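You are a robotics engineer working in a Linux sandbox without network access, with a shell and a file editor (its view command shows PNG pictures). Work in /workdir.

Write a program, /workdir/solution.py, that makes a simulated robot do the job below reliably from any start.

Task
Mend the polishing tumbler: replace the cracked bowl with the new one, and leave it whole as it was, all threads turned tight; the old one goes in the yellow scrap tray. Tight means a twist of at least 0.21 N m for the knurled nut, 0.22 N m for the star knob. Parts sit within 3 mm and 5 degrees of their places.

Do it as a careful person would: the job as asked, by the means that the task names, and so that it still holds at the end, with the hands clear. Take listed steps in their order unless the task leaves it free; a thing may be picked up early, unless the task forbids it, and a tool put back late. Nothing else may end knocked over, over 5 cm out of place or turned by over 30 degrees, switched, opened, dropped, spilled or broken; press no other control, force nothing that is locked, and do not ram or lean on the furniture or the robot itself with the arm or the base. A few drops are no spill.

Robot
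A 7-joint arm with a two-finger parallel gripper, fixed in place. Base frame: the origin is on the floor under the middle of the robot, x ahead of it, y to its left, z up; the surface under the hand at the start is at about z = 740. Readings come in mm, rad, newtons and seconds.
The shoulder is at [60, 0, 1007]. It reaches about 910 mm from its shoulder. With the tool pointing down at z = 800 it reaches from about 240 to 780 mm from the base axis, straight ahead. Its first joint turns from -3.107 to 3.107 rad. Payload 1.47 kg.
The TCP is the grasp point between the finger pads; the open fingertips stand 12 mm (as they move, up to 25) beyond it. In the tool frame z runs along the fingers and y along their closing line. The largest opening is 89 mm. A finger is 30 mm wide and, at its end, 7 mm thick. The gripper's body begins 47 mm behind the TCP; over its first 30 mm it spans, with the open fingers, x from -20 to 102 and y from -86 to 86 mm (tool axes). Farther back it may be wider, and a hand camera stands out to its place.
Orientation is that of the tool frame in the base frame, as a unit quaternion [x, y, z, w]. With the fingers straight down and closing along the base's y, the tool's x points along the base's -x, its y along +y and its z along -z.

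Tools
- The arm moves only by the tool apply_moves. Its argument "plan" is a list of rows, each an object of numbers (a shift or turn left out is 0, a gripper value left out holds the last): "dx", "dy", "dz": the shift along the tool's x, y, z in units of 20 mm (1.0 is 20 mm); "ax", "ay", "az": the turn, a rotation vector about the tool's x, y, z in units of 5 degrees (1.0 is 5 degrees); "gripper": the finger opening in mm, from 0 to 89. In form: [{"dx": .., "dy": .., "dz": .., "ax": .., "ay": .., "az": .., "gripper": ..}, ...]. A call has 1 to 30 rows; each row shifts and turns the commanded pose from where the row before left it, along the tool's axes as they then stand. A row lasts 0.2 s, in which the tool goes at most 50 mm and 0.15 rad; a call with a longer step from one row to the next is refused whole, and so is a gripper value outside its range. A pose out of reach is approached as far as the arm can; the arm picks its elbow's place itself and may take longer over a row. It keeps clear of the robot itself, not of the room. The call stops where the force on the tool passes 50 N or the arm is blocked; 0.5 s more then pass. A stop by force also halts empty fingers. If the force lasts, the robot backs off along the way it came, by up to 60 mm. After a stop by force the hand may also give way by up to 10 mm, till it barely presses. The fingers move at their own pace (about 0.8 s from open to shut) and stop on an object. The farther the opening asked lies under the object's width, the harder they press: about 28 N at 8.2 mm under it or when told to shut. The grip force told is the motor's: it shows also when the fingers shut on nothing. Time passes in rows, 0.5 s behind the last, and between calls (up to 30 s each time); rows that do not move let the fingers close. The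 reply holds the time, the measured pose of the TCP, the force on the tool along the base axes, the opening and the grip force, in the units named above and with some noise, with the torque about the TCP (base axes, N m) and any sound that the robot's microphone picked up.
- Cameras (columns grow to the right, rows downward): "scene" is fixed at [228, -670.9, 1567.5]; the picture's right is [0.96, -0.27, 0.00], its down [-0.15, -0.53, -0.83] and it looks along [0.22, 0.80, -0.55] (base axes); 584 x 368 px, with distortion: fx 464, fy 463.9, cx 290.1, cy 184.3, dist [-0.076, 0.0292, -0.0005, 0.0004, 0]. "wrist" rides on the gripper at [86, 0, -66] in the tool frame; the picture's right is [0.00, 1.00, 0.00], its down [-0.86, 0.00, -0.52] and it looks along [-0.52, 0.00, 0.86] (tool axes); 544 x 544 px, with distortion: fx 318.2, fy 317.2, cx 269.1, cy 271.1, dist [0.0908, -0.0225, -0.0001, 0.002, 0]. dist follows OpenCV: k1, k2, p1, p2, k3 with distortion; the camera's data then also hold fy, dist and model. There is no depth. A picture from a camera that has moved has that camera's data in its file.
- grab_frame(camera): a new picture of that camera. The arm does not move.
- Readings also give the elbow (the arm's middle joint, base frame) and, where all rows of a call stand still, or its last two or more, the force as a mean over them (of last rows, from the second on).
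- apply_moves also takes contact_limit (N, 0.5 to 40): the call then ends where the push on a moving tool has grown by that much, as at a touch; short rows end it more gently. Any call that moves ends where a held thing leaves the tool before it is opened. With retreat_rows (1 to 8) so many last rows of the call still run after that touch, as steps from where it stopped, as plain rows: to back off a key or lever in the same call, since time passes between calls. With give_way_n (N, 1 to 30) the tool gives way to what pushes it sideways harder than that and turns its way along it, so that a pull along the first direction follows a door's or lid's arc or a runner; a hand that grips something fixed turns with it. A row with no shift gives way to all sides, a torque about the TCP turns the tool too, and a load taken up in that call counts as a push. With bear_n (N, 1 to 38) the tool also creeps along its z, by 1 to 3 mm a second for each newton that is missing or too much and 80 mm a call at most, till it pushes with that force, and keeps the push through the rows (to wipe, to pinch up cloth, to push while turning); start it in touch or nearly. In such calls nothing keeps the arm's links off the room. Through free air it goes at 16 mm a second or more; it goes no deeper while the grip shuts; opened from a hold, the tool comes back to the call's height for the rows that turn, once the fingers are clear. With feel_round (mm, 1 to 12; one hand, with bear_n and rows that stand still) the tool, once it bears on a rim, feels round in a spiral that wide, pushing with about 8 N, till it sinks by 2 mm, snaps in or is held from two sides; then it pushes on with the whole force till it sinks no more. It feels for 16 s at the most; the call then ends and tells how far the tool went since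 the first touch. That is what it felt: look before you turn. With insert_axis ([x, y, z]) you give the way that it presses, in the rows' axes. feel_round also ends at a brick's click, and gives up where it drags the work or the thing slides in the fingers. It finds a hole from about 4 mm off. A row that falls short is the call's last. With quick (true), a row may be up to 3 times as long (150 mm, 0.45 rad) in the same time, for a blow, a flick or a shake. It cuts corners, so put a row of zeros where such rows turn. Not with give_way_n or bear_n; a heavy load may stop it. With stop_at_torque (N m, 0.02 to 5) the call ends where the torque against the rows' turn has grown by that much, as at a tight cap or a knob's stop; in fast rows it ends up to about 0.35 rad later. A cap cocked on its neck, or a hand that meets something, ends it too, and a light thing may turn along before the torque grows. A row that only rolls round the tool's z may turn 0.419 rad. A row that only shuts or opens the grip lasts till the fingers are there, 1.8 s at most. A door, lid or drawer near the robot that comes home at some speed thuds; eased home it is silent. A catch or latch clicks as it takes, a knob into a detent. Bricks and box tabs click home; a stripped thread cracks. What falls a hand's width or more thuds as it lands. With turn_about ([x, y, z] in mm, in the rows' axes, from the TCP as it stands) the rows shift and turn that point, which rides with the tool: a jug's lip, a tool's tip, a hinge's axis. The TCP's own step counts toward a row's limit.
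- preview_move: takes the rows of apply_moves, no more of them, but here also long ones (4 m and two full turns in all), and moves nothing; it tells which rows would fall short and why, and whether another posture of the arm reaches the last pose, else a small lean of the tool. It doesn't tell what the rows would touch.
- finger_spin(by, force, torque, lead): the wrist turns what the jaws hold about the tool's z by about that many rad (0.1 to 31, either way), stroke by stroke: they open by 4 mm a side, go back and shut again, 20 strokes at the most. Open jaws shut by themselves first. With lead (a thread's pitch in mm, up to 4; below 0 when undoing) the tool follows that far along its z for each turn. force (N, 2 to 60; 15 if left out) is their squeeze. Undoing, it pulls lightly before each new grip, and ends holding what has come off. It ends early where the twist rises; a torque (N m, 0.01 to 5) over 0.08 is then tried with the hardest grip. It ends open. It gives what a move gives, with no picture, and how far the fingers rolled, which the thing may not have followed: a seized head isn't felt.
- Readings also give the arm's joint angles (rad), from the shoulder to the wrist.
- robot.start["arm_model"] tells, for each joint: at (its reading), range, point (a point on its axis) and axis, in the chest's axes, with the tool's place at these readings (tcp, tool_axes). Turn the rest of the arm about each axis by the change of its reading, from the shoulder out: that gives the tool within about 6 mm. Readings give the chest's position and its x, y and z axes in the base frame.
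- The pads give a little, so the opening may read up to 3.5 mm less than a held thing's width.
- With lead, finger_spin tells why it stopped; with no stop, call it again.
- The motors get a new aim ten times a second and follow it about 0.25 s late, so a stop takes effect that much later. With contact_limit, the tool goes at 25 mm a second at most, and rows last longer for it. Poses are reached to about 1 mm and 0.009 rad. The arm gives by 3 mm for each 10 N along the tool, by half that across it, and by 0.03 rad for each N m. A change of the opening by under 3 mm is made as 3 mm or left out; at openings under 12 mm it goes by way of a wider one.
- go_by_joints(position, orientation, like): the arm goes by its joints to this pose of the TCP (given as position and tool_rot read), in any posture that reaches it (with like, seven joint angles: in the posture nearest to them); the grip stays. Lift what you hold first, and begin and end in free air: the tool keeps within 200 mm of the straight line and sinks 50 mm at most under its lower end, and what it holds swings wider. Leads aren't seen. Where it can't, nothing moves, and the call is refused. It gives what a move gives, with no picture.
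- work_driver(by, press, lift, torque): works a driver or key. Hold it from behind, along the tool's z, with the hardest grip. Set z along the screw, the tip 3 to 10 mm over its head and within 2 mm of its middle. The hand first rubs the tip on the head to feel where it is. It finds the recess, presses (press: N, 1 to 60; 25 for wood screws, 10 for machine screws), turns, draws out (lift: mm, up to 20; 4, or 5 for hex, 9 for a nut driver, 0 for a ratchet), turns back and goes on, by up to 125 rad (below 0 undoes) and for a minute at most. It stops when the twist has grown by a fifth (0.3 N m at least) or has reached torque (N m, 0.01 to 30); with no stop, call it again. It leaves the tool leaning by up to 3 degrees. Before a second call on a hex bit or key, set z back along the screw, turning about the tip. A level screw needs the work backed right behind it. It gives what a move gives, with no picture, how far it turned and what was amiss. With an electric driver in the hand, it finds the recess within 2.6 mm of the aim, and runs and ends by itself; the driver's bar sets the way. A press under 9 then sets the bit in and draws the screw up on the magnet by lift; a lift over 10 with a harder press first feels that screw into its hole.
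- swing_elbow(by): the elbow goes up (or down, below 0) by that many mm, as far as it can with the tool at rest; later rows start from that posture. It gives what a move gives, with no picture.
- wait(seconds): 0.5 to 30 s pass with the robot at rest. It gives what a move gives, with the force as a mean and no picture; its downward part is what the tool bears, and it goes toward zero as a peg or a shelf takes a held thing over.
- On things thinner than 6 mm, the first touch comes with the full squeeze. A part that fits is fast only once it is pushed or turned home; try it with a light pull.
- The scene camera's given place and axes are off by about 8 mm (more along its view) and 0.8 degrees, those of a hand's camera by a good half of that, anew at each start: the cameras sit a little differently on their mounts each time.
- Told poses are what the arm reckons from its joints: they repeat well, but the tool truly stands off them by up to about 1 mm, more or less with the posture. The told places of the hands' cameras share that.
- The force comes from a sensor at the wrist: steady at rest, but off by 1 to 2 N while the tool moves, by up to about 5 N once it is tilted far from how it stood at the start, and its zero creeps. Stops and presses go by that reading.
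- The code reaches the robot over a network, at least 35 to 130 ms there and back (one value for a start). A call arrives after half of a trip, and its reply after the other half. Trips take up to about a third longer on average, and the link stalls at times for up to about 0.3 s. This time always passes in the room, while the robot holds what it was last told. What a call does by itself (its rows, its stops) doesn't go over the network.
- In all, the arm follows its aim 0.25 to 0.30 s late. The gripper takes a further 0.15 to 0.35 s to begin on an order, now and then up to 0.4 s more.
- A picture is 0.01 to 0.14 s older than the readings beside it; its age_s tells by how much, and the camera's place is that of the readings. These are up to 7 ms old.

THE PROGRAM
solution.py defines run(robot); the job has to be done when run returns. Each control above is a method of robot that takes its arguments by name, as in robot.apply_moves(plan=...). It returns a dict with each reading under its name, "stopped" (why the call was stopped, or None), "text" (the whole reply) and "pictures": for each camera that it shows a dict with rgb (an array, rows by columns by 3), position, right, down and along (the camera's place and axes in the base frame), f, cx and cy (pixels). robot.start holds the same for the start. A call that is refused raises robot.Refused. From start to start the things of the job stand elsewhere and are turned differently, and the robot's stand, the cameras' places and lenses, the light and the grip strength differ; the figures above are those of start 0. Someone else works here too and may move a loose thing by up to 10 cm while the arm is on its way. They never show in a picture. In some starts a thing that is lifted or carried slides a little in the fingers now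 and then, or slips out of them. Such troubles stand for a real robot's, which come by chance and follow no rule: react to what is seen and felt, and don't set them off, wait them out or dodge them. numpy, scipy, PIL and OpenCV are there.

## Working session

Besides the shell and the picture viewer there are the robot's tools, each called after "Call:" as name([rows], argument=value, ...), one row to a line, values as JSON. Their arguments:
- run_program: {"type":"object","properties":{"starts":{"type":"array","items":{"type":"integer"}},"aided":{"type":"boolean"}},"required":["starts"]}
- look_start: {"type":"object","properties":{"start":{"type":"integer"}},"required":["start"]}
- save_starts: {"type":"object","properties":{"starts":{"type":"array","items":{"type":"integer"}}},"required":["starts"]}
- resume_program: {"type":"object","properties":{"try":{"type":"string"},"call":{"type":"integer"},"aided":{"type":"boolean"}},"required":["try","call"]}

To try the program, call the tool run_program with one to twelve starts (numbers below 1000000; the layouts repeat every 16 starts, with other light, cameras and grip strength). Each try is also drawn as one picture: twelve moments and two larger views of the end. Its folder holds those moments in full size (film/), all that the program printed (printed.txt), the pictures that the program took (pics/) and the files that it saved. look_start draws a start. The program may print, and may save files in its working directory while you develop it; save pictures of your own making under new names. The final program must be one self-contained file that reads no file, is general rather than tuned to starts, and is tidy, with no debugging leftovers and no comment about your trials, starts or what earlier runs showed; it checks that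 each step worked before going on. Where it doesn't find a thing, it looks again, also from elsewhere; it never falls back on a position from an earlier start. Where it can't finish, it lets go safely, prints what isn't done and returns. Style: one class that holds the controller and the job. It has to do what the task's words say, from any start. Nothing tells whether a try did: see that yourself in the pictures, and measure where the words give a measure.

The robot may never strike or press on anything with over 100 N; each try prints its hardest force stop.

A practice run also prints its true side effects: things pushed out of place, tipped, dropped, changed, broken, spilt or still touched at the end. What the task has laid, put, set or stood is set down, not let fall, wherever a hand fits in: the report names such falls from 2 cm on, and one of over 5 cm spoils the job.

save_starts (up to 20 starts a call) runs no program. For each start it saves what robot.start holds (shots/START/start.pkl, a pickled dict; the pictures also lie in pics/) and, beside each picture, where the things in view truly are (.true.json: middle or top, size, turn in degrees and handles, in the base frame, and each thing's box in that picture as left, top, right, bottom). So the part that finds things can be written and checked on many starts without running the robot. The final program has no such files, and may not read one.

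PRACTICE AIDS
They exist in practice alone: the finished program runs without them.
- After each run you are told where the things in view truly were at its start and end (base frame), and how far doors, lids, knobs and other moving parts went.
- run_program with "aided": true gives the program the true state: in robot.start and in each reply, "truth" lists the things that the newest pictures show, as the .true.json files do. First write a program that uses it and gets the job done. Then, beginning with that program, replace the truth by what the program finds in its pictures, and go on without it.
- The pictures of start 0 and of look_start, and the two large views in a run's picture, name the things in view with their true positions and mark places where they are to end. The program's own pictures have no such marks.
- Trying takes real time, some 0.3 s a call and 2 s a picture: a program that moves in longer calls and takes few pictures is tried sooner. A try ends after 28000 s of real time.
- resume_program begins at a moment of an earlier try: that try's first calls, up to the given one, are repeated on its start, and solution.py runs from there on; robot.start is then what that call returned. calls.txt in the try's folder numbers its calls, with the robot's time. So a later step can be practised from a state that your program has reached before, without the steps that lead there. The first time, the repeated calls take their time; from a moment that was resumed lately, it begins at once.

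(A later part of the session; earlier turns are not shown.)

```bash
cd /workdir; sed -n 1060,1400p dev/core.py
```

```text
            part.inside.turn = roll
            self.transfer(part.inside, self.turn_bowl)
            raise LookupError(f'the bowl had to be turned to get at the {part.name}')
        tilts = FALLEN_TILTS if part.fallen else PICK_TILTS if part.big else [0.0]
        plain = [way for way in self.grasps(part, tilts) if way[0][1] * part.turn <= 0]
        shifted = self.grasps(part, tilts, FALLEN_SHIFTS) if part.fallen else plain
        across = [] if part.heading is None else self.bearing(part.at) - part.heading + np.pi * np.arange(-2, 3)
        for rolls, grasps in product((across, np.linspace(-2.1, 2.1, 29)), (plain, shifted)):
            rolls = [roll for roll in rolls
                     if abs(roll) < ROLL_LIMIT and all(abs(roll - other.roll) > 0.4 for other in part.tried)]
            grasp = rolls and self.choose(part, part.at, grasps, rolls)
            if grasp:
                return grasp
        press = part.fallen and part.at[2] <= TRAY_FLOOR and part.drags < 4 and self.choose_drag(part)
        if press:
            self.drag(part, press)
            raise LookupError(f'the {part.name} had to be drawn clear')
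        untried = [way for way in shifted if not any(np.array_equal(way[0], other.offset) for other in part.tried)]
        if len(part.tried) < 2 or not self.mounted():
            grasp = self.choose(part, part.at, untried, np.linspace(-2.15, 2.15, 62), brush=4 if self.mounted() else 7)
            if grasp:
                return grasp
        raise self.out_of_reach(part, 'is out of reach')

    def descend(self, part, grasp):
        """Goes to hover over a grasp; where there is little room, the hand feels its way down."""
        hover = grasp.point + HOVER * UP
        if grasp.room > 8:
            self.travel(hover, grasp.roll, grasp.tilt)
        else:
            self.travel([*hover[:2], max(hover[2], CRUISE)], grasp.roll, grasp.tilt)
            self.approach(part, grasp, hover)

    def hover_over(self, part):
        """Brings the open hand over a loose part, where it is seen again; gives the grasp."""
        self.grip(self.opening(part))
        for _ in range(3):
            grasp = self.choose_grasp(part)
            self.descend(part, grasp)
            found = part.heading is None and self.spot(self.look(), part, part.at, 30)
            if not found and part.fallen:
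                return grasp
            if not found:
                break
            moved, part.at = np.linalg.norm(found.foot - part.at), found.foot
            if moved < 6:
                return grasp
        raise LookupError(f'the {part.name} is not where it was')

    def approach(self, part, grasp, point, short=0.0):
        """Goes gently toward a loose part; a touch may leave the hand that much short of the point."""
        if not self.send(self.rows_to(point, grasp.roll, grasp.tilt), contact_limit=4.0):
            return
        if self.point[2] > point[2] + short:
            part.tried.append(grasp)
            self.feel(self.point[2] + 30, 8.0)
            raise LookupError(f'the hand was stopped on its way to the {part.name}')
        self.move(self.rows_up(1.5))

    def pick_up(self, part):
        """Takes a part that lies loose."""
        grasp = self.hover_over(part)
        point = self.tcp_for(part.at, grasp.offset, grasp.roll)
        self.settle(point + (HOVER - 2) * UP, grasp.roll, grasp.tilt)
        self.approach(part, grasp, point, 13 if part.fallen else 2)
        part.tried.append(grasp)
        self.close_on(part, grasp.offset)
        part.drags, part.tried = 0, []
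        self.move(self.rows_up(15))

    def weigh_up(self, part, view):
        """Measures how the part lies in the fingers; a large shift in the picture is a slide along them."""
        point, axes = self.hand_to_bench()
        foot = point + axes @ part.offset
        if part.big:
            bore, score = max((self.circle(view, foot + (part.bore[1] - sag) * UP, part.bore[0], 10)
                               for sag in (0, 8, 16)), key=lambda found: found[1])
            found = bore - part.bore[1] * UP if score > 0.4 else None
        else:
            found = self.spot_best([view], part, foot, 10)
        if found is not None:
            sight = found + part.bore[1] * UP - self.camera(view)[0]
            slid = sight * ((foot - found)[:2] @ sight[:2]) / (sight[:2] @ sight[:2] + 15 ** 2)
            part.offset = axes.T @ (found + slid * (part.big or not -3 < slid[2] < 4) - point)

    def set_down(self, part, berth):
        """Lowers the held part till it stands, and lets go."""
        self.carry(berth.point + HOVER * UP, berth.roll, berth.tilt)
        view = self.look()
        if self.bowl_was_moved(view) and not self.choose(part, berth.foot, self.present_grasp(), [berth.roll]):
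            return False
        if not part.fallen:
            self.weigh_up(part, view)
        point = self.tcp_for(berth.foot, part.offset, berth.roll)
        self.move(self.rows_to(point + (HOVER - 10) * UP, berth.roll, berth.tilt))
        rows = self.rows_to(point + 15 * UP, berth.roll, berth.tilt)
        early = self.send(rows, contact_limit=4.0)
        self.check_hold()
        if early or not self.feel(point[2] - 10):
            self.move(self.rows_up(30))
            return False
        part.at, part.inside = berth.foot, None
        self.let_go(part)
        self.move(self.rows_to(self.point + 45 * UP, berth.roll, berth.tilt))
        return True

    def lay_aside(self, part, sweep=()):
        """Sets the held part on a free place, with room for the hand to lean by the sweep's tilts."""
        for _ in range(4):
            berth = self.choose_berth(part, self.present_grasp(), sweep)
            if self.set_down(part, berth):
                return berth
            self.bare &= self.from_disc(berth.foot, part.rim[0]) > 0
            if berth.foot[2] > BENCH:
                self.bare &= self.from_box(self.rest) > 0
                self.rest = None
        raise RuntimeError(f'the {part.name} could not be laid aside')

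    def scrap(self, part):
        """Sets the part in the middle of the tray, and looks whether it stands there."""
        for _ in range(3):
            berth = self.choose(part, np.append(self.tray.centre, TRAY_FLOOR), self.present_grasp())
            if berth and self.set_down(part, berth):
                break
            self.tray = self.find_box(self.look_round(self.tray.centre), TRAY) or self.tray
        else:
            raise RuntimeError(f'the {part.name} could not be put in the tray')
        views = self.overview([np.degrees(self.bearing(self.tray.centre))])
        self.tray = self.find_box(views, TRAY) or self.tray
        foot = self.spot_best(views, part, part.at, 120)
        part.at = part.at if foot is None else foot
        if np.linalg.norm(part.at[:2] - self.tray.centre) > 20:
            raise LookupError(f'the {part.name} is not in the middle of the tray')
        part.done = True

    def turn_bowl(self, bowl):
        """Sets the held bowl down where it stood, as nearly as can be with its turn; a far one is brought nearer."""
        wanted, bowl.turn = self.stance()[0] - bowl.turn, 0.0
        if np.linalg.norm((bowl.at - SHOULDER)[:2]) < TROUGH_RANGE + 10:
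            for roll in sorted(np.linspace(-2.1, 2.1, 29), key=lambda roll: -np.cos(roll - wanted)):
                berth = self.choose(bowl, bowl.at, self.present_grasp(), [roll])
                if berth and self.set_down(bowl, berth):
                    return
        self.lay_aside(bowl)

    def topple(self, part, roll, middle):
        """Gives a loose part, whose middle is that high, a quarter turn about the fingers' closing line."""
        first, last = TOPPLE_TILTS
        aside = (middle - 2) / np.sin(first) - FINGER_HALF
        offsets = [np.array([aside * np.cos(tilt) + PAD * np.sin(tilt), 0,
                             -PAD * np.cos(tilt) - FINGER_HALF * abs(np.sin(tilt)) - 2]) for tilt in TOPPLE_TILTS]
        take, leave = (self.tcp_for(part.at, offset, roll) for offset in offsets)
        self.grip(self.opening(part))
        self.move(self.rows_to(take + 40 * UP, roll, first))
        self.settle(take + 30 * UP, roll, first)
        self.feel(take[2])
        self.close_on(part, offsets[0])
        self.move(self.rows_up(20) + self.rows_to(leave + 18 * UP, roll, last) + self.rows_up(-9) + [{}])
        self.feel(leave[2] - 6, 3.5)
        self.let_go(part)
        self.move(self.rows_up(45))

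    def set_upright(self, part):
        """Sets the held part on a free place and turns it over till it lies flat, and any collar down."""
        flat, by_rim = not part.thread and part.heading is None, self.reading['finger_gap'] > part.width - 5
        roll = self.lay_aside(part, () if flat else TOPPLE_TILTS).roll
        for _ in range(5 if by_rim else 0):
            excess = 0.0 if flat else self.touch_top(part, part.at)
            if abs(excess) < 2:
                part.fallen, part.heading = False, None
                return
            self.topple(part, roll, part.rim[0] if excess > 0 else (part.height + excess) / 2)
            patch = self.patch(self.look_down(part.at), part, part.at, 10)
            if not patch:
                break
            part.at = patch.foot
            self.grip(self.opening(part))
            self.travel(part.at + (part.hold + HOVER) * UP, roll)
        raise LookupError(f'the {part.name} does not lie upright')

    def hangs_on_stud(self):
        """Whether the held part meets the stud when it is pushed sideways."""
        start = self.point
        self.move(self.rows_up(3) + self.rows(self.point + 3 * self.frame[:, 1]) + [{}])
        push = -self.force() @ self.frame[:, 1]
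        self.move(self.rows(start + 3 * UP) + self.rows(start))
        return push > 1.0

    def over_tip(self, part, roll, rise):
        """The TCP with the held part's foot that far over the stud's tip; a lid or bowl keeps its height."""
        point = self.tcp_for(np.append(self.axis, STUD_TOP + rise), part.offset, roll)
        return np.append(point[:2], self.cruise()) if part.big else point

    def thread_on(self, part):
        """Threads the held part on the stud and lowers it to its seat or thread; tells whether it went."""
        tilt = self.stance()[1]
        roll = -ROLL_LIMIT if part.thread else self.stud_roll(part, part.offset, tilt)
        self.carry(self.over_tip(part, roll, 40), roll, tilt)
        view = self.look()
        if not part.big:
            if not self.find_tumbler(view):
                return False
            self.follow_stud(view)
        self.weigh_up(part, view)
        above = self.over_tip(part, roll, 8)
        self.settle(above, roll, tilt)
        lowest, slack = part.seat + part.thread + part.short - part.offset[2], max(3 - part.short, 1.5)
        if self.slide(lowest, slack, 7):
            if self.point[2] < lowest + slack and not part.big or self.hangs_on_stud():
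                return True
        if not self.slide(above[2], 4):
            raise RuntimeError(f'the {part.name} is stuck on the stud')
        return False

    def put_on(self, part):
        if part.fallen:
            self.set_upright(part)
            self.pick_up(part)
        if not any(self.thread_on(part) for _ in range(3)):
            self.lay_aside(part)
            raise LookupError(f'the {part.name} did not go on the stud')
        part.on_stud = True
        self.let_go(part)
        if part.thread:
            self.screw_tight(part)
            self.move(self.rows_up(15))
            excess = self.touch_top(part, np.append(self.axis, part.seat))
            if excess > 2.0:
                raise LookupError(f'the {part.name} jammed before it was down')
            if excess < -3.0:
                raise RuntimeError(f'a washer is missing under the {part.name}')
        else:
            self.move(self.rows_up(max(CRUISE - self.point[2], 0)))
            if not self.seated(self.look(), part) and not self.seated(self.look_down(self.axis), part):
                raise LookupError(f'the {part.name} is not on its seat')
        part.done = True

    def screw_tight(self, part):
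        """Turns the nut or knob down, stroke by stroke, till it takes the whole torque."""
        point = np.append(self.axis, part.seat + part.thread + part.hold)
        for _ in range(18):
            self.move([dict(gripper=self.opening(part))] + self.rows_roll(-ROLL_LIMIT - self.stance()[0])
                      + self.rows_to(point, -ROLL_LIMIT, 0.0) + [dict(gripper=0.0)] + self.rows_up(-1.0))
            if not self.send(self.rows_roll(2 * ROLL_LIMIT), stop_at_torque=0.1):
                point = point + self.give_way()
                point[2] = max(point[2] - STROKE_RISE, part.seat + part.hold)
                continue
            self.reading = self.robot.finger_spin(by=1.5, force=25.0, torque=TIGHT, lead=PITCH)
            self.take_aim()
            if 'torque' in (self.reading['stopped'] or ''):
                return
        part.fallen = True
        raise LookupError(f'the {part.name} does not tighten')

    # ----------------------------------------------------------------------- job

    def fetch(self, part, lost):
        if lost:
            self.search(part)
        if part.on_stud:
            self.take_off(part)
        else:
            self.pick_up(part)

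    def transfer(self, part, deliver):
        """Fetches a part and delivers it, anew if it is missed or lost on the way, unless it is stranded."""
        lost, part.stranded, part.done = part.fallen or part.stranded, False, False
        for _ in range(15):
            try:
                self.unwind()
                if not self.held:
                    self.fetch(part, lost)
                deliver(part)
                return
            except LookupError as trouble:
                print(f'{trouble}; ' + ('stripping the stud to get at it' if part.stranded else 'trying again'))
                lost = True
            if part.stranded:
                return
        raise RuntimeError(f'the {part.name} could not be moved')

    def next_step(self):
        """The part to move next and how to deliver it, or None when the job is done."""
        old, mounted = self.parts['old'], self.mounted()
        stranded = [part for part in self.parts.values() if part.stranded]
        if stranded or old.on_stud:
            part = (mounted or stranded)[0]
            return part, self.scrap if part is old else self.lay_aside
        waiting = [part for part in self.parts.values() if not part.done]
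        return (waiting[-1], self.scrap if waiting[-1] is old else self.put_on) if waiting else None

    def get_ready(self):
        for _ in range(3):
            try:
                self.survey()
                break
            except LookupError as trouble:
                print(f'{trouble}; looking again')
        else:
            raise RuntimeError('the tumbler could not be located')
        lid, self.parts['old'].at = self.parts['lid'], np.append(self.tray.centre, TRAY_FLOOR)
        lid.at = self.choose_berth(lid, self.grasps(lid, LID_TILTS)).foot

    def give_up(self):
        """Lays aside what is held, or else lowers it till it stands, and clears the hand."""
        self.take_aim()
        point, axes = self.hand_to_bench()
        if self.held:
            foot = point + axes @ self.held.offset
            if foot[2] > STUD_TOP or np.linalg.norm(foot[:2] - self.axis) > 15:
                with suppress(LookupError, RuntimeError, self.robot.Refused):
                    self.lay_aside(self.held)
        with suppress(self.robot.Refused):
            self.take_aim()
            if self.held:
                self.held = None
                self.feel(BENCH + 20)
            self.grip(min(self.reading['finger_gap'] + 14, 89))
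            self.feel(max(self.point[2], CRUISE + 50), 8.0)

    def mend(self):
        try:
            self.get_ready()
            for _ in range(60):
                step = self.next_step()
                if not step:
                    break
                self.transfer(*step)
            else:
                raise RuntimeError('parts keep getting lost')
            self.move(self.rows_to(self.point + 60 * UP, *self.stance()))
            print('The tumbler is mended.')
        except (LookupError, RuntimeError, self.robot.Refused) as trouble:
            steps = [('scrap' if part.key == 'old' else 'fit') + ' the ' + part.name
                     for part in reversed(self.parts.values()) if not part.done]
            print(f'Stopped: {trouble}. Not done: ' + (', '.join(steps) or 'clear the hand') + '.')
            self.give_up()


def run(robot):
    TumblerMender(robot).mend()
```

```bash
cd /workdir/dev; cat harness.py; echo ------; cat mk215.py; echo ------; cat build.sh; echo -----; cat /tmp/sub.py; cat x_chaos.py | head -70
```

```text
# ======================= development harness =======================
import pickle, traceback, time
class Spy:
    def __init__(s, robot, log):
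        s._r, s._log, s.start, s.Refused, s.calls, s.truth = robot, log, robot.start, robot.Refused, [], {}
        s._see(robot.start)
    def _see(s, r):
        for t in r.get('truth') or []: s.truth[t['name']] = t
    def __getattr__(s, name):
        def call(**kw):
            try: r = getattr(s._r, name)(**kw)
            except s.Refused as e:
                s._log(f'REFUSED {name} {e}'); s.calls.append((name, kw, str(e))); raise
            slim = dict(r)
            if r.get('pictures'): slim['pictures'] = {c: {k: v for k, v in p.items() if k != 'rgb'} for c, p in r['pictures'].items()}
            s.calls.append((name, kw, slim)); s._see(r)
            if name == 'grab_frame': s._log(f'  #{len(s.calls)} pic')
            else:
                skip = ('time_s','position','tool_rot','ft_','finger_gap','grip_force','joint angles','elbow','chest','joints allow','mean force','stops so far','stopped')
                extra = ' | '.join(x for x in r['text'].split('\n') if not x.startswith(skip))
                opt = {k: v for k, v in kw.items() if k not in ('plan', 'position', 'orientation', 'like')}
                s._log(f"  #{len(s.calls)} {name[:5]}{len(kw.get('plan', ''))} {opt or ''} t{r['time_s']} p{r['position']} F{r['ft_force']} Tz{r['ft_torque'][2]} g{r['finger_gap']} j7 {r['joint angles'][6]} {(r['stopped'] or '')[:60]} {extra[:200]}")
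            return r
        return call
def fmt(x):
    if isinstance(x, np.ndarray): return str(np.round(x, 2).tolist()) if x.size < 10 else 'arr'
    if isinstance(x, SimpleNamespace):
        return x.key if hasattr(x, 'key') else 'view' if hasattr(x, 'lens') else '{' + ' '.join(f'{k}={fmt(v)}' for k, v in vars(x).items()) + '}'
    if isinstance(x, (list, tuple)): return '(' + ','.join(map(fmt, x[:4])) + ')'
    if isinstance(x, (float, np.floating)): return f'{x:.2f}'
    return getattr(x, '__name__', None) or str(x)
def traced(robot, lines):
    spy = Spy(robot, lines.append)
    m = TumblerMender(spy)
    def wrap(name):
        f = getattr(m, name)
        def g(*a, **k):
            if name in ('transfer',): lines.append(f'== {name} {fmt(a)}')
            try: r = f(*a, **k)
            except Exception as e:
                if name in ('take_off', 'pick_up', 'put_on', 'lay_aside', 'scrap', 'survey'): lines.append(f'!! {name}: {e!r}')
                raise
            note = ''
            if name == 'weigh_up': note = 'offset ' + fmt(a[0].offset)
            if name in ('follow_stud', 'calibrate'): note = f'axis {fmt(m.axis)}' + (f' mount {fmt(m.mount*[1,1,1,100,100,100])} datum {m.datum:.2f}' if name == 'calibrate' else '')
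            if name == 'feel': note = 'err ' + fmt(m.pose()[0] - m.point)
            if name not in ('take_off', 'pick_up', 'put_on', 'lay_aside', 'scrap', 'survey', 'transfer'):
                lines.append(f' {name} {fmt(a[1:] if name in ("spot", "circle", "find_box") and False else a)[:70]} -> {fmt(r)} {note}')
            return r
        g.__name__ = name
        setattr(m, name, g)
    for name in ('transfer', 'take_off', 'pick_up', 'put_on', 'lay_aside', 'scrap', 'survey', 'spot', 'weigh_up', 'follow_stud', 'calibrate', 'choose', 'find_box', 'feel') + EXTRA_TRACE:
        if hasattr(m, name): wrap(name)
    return spy, m
EXTRA_TRACE = ('slide', 'touch_top', 'hangs_on_stud', 'search', 'patch', 'topple', 'set_upright', 'trough_roll', 'turn_bowl', 'unwind', 'choose_drag')
def job(m): m.mend()
def run(robot):
    lines = []
    spy, m = traced(robot, lines)
    try: job(m)
    except Exception:
        lines.append(traceback.format_exc()); print(traceback.format_exc()[-500:])
    open('trace.txt', 'w').write('\n'.join(lines))
    start = {k: v for k, v in robot.start.items() if k != 'pictures'}
    pickle.dump(dict(start=start, calls=spy.calls), open('calls.pkl', 'wb'))
    print('t', m.reading['time_s'], 'calls', len(spy.calls))
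------
"""mk215.py code: solution that goes on in 065_start215 with all but fibre and knob fitted"""
import sys,subprocess
setup="""m.held=None
    for k,p in P.items(): p.on_stud=p.done=k not in ('knob','fibre','old')
    P['old'].done=True; P['old'].at=np.array([501.,196,744]); P['knob'].at=np.array([559.,473,740]); P['fibre'].at=np.array([339.,257,753])
    """+sys.argv[1].replace('\n','\n    ')
subprocess.run(['python3','mkres.py','066_start215','24',setup])
------
#!/bin/sh
# build.sh [extra.py]: development build of solution.py
cd /workdir/dev; cat core.py harness.py $1 > ../solution.py; python3 -m py_compile ../solution.py
-----
s=open('/workdir/dev/core.py').read()
def sub(a,b):
    global s
    assert s.count(a)==1,(s.count(a),a)
    s=s.replace(a,b)
def between(a,b,new):
    global s
    assert s.count(a)==1,(s.count(a),a)
    i=s.index(a); j=s.index(b,i); s=s[:i]+new+s[j:]
def save(): open('/workdir/dev/core.py','w').write(s)

def job(m):
    """practice only: opens the fingers at random points of carries"""
    spy=m.robot
    m.get_ready()
    rng=np.random.default_rng(int(m.axis[0]*1000+m.axis[1]*10))
    small=['knob','fibre','nut','steel','cushion']
    plan={(rng.choice(small[2:]),bool(rng.random()<0.5)):'bowl'}
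    while len(plan)<3: plan.setdefault((rng.choice(small),bool(rng.random()<0.5)),'any')
    phase=[False]; send0=m.send; transfer0=m.transfer; carry0=m.carry; armed=[False]
    def transfer(part,deliver):
        phase[0]=deliver.__name__=='put_on'
        return transfer0(part,deliver)
    def say(p,how): print(f'DROP {p.key} {how} {"on" if phase[0] else "off"} #{len(spy.calls)} d{np.linalg.norm(m.point[:2]-m.axis):.0f} z{m.point[2]:.0f}')
    def carry(point,roll,tilt):
        p=m.held; how=plan.pop((p.key,phase[0]),None)
        if how=='bowl':
            a=rng.uniform(-np.pi,np.pi)
            m.travel(np.append(m.axis+rng.uniform(25,60)*np.array([np.cos(a),np.sin(a)]),CRUISE),0.0,m.stance()[1])
            say(p,how); m.grip(m.opening(p)); m.check_hold()
        armed[0]=how=='any'
        return carry0(point,roll,tilt)
    def send(rows,**limits):
        if armed[0]:
            armed[0]=False; p=m.held; k=int(rng.integers(0,max(len(rows)-2,1)))
            rows=[dict(r) for r in rows[:k+3]]+[{}]; rows[k]['gripper']=float(m.opening(p))
            for first in range(0,len(rows),30): m.reading=spy.apply_moves(plan=rows[first:first+30])
            m.take_aim(); say(p,'any')
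            return 'dropped'
        return send0(rows,**limits)
    m.send=send; m.transfer=transfer; m.carry=carry
    m.get_ready=lambda:None
    m.mend()
```

```bash
cd /workdir/dev; cat mc2.py; cat x_near.py; cat x_drop.py
```

```text
"""coverage with drags; a share of the parts lies in the tray"""
import sys,time; sys.path.insert(0,'/workdir/dev')
from mc import *
def trial2(run,N):
    m,f,g=state(run); bs=berths(m,g); P=m.parts; rng=np.random.default_rng(int(run[-2:])); res=[]
    order=['new','cushion','steel','nut','lid','fibre','knob']
    def drag(part,press): part.drags+=1; part.tried=[]; part.at=part.at+press.drag; part.heading=None
    m.drag=drag
    for n in range(N):
        k=rng.choice(['cushion','steel','nut','fibre','knob']); p=P[k]; home=p.at.copy()
        for o in order: P[o].on_stud=order.index(o)<order.index(k)
        p.fallen=True; p.tried=[]; p.drags=0; p.heading=None; tray=n%3==0
        if tray:
            a=m.tray.along; b=np.array([-a[1],a[0]]); edge=rng.random()<0.4 and p.height<10; lim=96-p.rim[0]
            while 1:
                u=rng.uniform(-lim,lim,2)
                if edge: i=rng.integers(2); u[i]=np.sign(u[i])*90
                if np.hypot(*u)>72: break
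            if edge: v=(a,b)[i]; p.heading=np.arctan2(v[1],v[0])
            x=m.tray.centre+u[0]*a+u[1]*b; z=744.; ok=True
        else:
            x=home[:2]+(m.axis-home[:2])*rng.uniform(0,0.8)+rng.normal(0,45,2); z=740.
            mounted=[o for o in order if P[o].on_stud]
            for o in mounted: P[o].on_stud=False
            keep={o:P[o].at for o in mounted}
            for o in mounted: P[o].at=None
            F=m.clearances(p,740.)[0]
            for o in mounted: P[o].on_stud=True; P[o].at=keep[o]
            r=lambda x: float(m.read(F,x[None])[0])
            for it in range(150):
                if r(x)>=p.rim[0]-1: break
                gr=np.array([r(x+d)-r(x-d) for d in np.eye(2)*2]); x=x+gr/(np.linalg.norm(gr)+1e-6)+rng.normal(0,.3,2)
            ok=r(x)>=p.rim[0]-1 and m.read(m.outside,x[None])[0]<0.1
        if ok:
            p.at=np.append(x,z); tag=''; e='edge' if p.heading is not None else ''
            for t in range(8):
                try: gr=m.choose_grasp(p); tag+='ok' if gr.room>=1 else 'brush'; break
                except LookupError as err:
                    if 'drawn' in str(err): tag+='D'; continue
                    if not p.stranded: tag+='none'; break
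                    p.stranded=False; tag+='S'
                    for o in order: P[o].on_stud=False
            res.append((('tray'+e if tray else 'bench')+':'+tag,k,(np.round(u).tolist() if tray else x.round().tolist())))
        p.at=home; p.fallen=False; p.heading=None
    return run,res
if __name__=='__main__':
    from multiprocessing import Pool
    runs=[f'042_start{k}' for k in range(64,70)]+[f'043_start{k}' for k in range(70,80)]
    with Pool(2) as pool: out=pool.starmap(trial2,[(r,int(sys.argv[1])) for r in runs],1)
    pickle.dump(out,open('/tmp/mc2.pkl','wb'))
    print(sorted(Counter(r[0] for o in out for r in o[1]).items()))

def job(m):
    """practice only: opens the fingers at random points of carries"""
    spy=m.robot
    m.get_ready()
    rng=np.random.default_rng(int(m.axis[0]*1000+m.axis[1]*10))
    small=['knob','fibre','nut','steel','cushion']
    plan={(rng.choice(small),bool(rng.random()<0.7)):'bowl'}
    while len(plan)<2: plan.setdefault((rng.choice(small),bool(rng.random()<0.5)),'any')
    phase=[False]; send0=m.send; transfer0=m.transfer; carry0=m.carry; armed=[False]
    def transfer(part,deliver):
        phase[0]=deliver.__name__=='put_on'
        return transfer0(part,deliver)
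    def say(p,how): print(f'DROP {p.key} {how} {"on" if phase[0] else "off"} #{len(spy.calls)} d{np.linalg.norm(m.point[:2]-m.axis):.0f} z{m.point[2]:.0f}')
    def carry(point,roll,tilt):
        p=m.held; how=plan.pop((p.key,phase[0]),None)
        if how=='bowl':
            a=rng.uniform(-np.pi,np.pi)
            m.travel(np.append(m.axis+rng.uniform(98,112)*np.array([np.cos(a),np.sin(a)]),CRUISE-15),0.0,m.stance()[1])
            say(p,how); m.grip(m.opening(p)); m.check_hold()
        armed[0]=how=='any'
        return carry0(point,roll,tilt)
    def send(rows,**limits):
        if armed[0]:
            armed[0]=False; p=m.held; k=int(rng.integers(0,max(len(rows)-2,1)))
            rows=[dict(r) for r in rows[:k+3]]+[{}]; rows[k]['gripper']=float(m.opening(p))
            for first in range(0,len(rows),30): m.reading=spy.apply_moves(plan=rows[first:first+30])
            m.take_aim(); say(p,'any')
            return 'dropped'
        return send0(rows,**limits)
    m.send=send; m.transfer=transfer; m.carry=carry
    m.get_ready=lambda:None
    m.mend()

def job(m):
    """drops on the flat bench from cruise height"""
    spy=m.robot; names=dict(knob='star knob',fibre='red fibre washer',nut='knurled nut',steel='thick steel washer',cushion='rubber cushion')
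    m.get_ready()
    rng=np.random.default_rng(int(m.axis[0]*10))
    def drop(part):
        b=m.choose_berth(part,m.present_grasp())
        m.travel(np.append(b.point[:2],CRUISE-50),b.roll,b.tilt)
        at=m.pose()[0]; m.held=None
        rows=m.rows_up(50); rows[0]['gripper']=m.opening(part)
        m.send(rows); m.reading=spy.wait(seconds=2.0)
        m.look_down(at)
        t=spy.truth[names[part.key]]
        print(part.key,'moved',np.round(np.array(t['centre'][:2])-b.foot[:2]),'z',t['centre'][2],'tilt',t['tilt'])
        part.at=b.foot; part.fallen=True
    for k in ('knob','fibre','lid','nut','steel','cushion'):
        p=m.parts[k]
        if k!='lid':
            for n in range(1 if p.thread else 2):
                try: m.transfer(p,drop)
                except RuntimeError as e: print('LOST',e); m.give_up(); break
            if p.thread: continue
        try: m.transfer(p,m.lay_aside)
        except RuntimeError as e: print('LOST',e); m.give_up()
```

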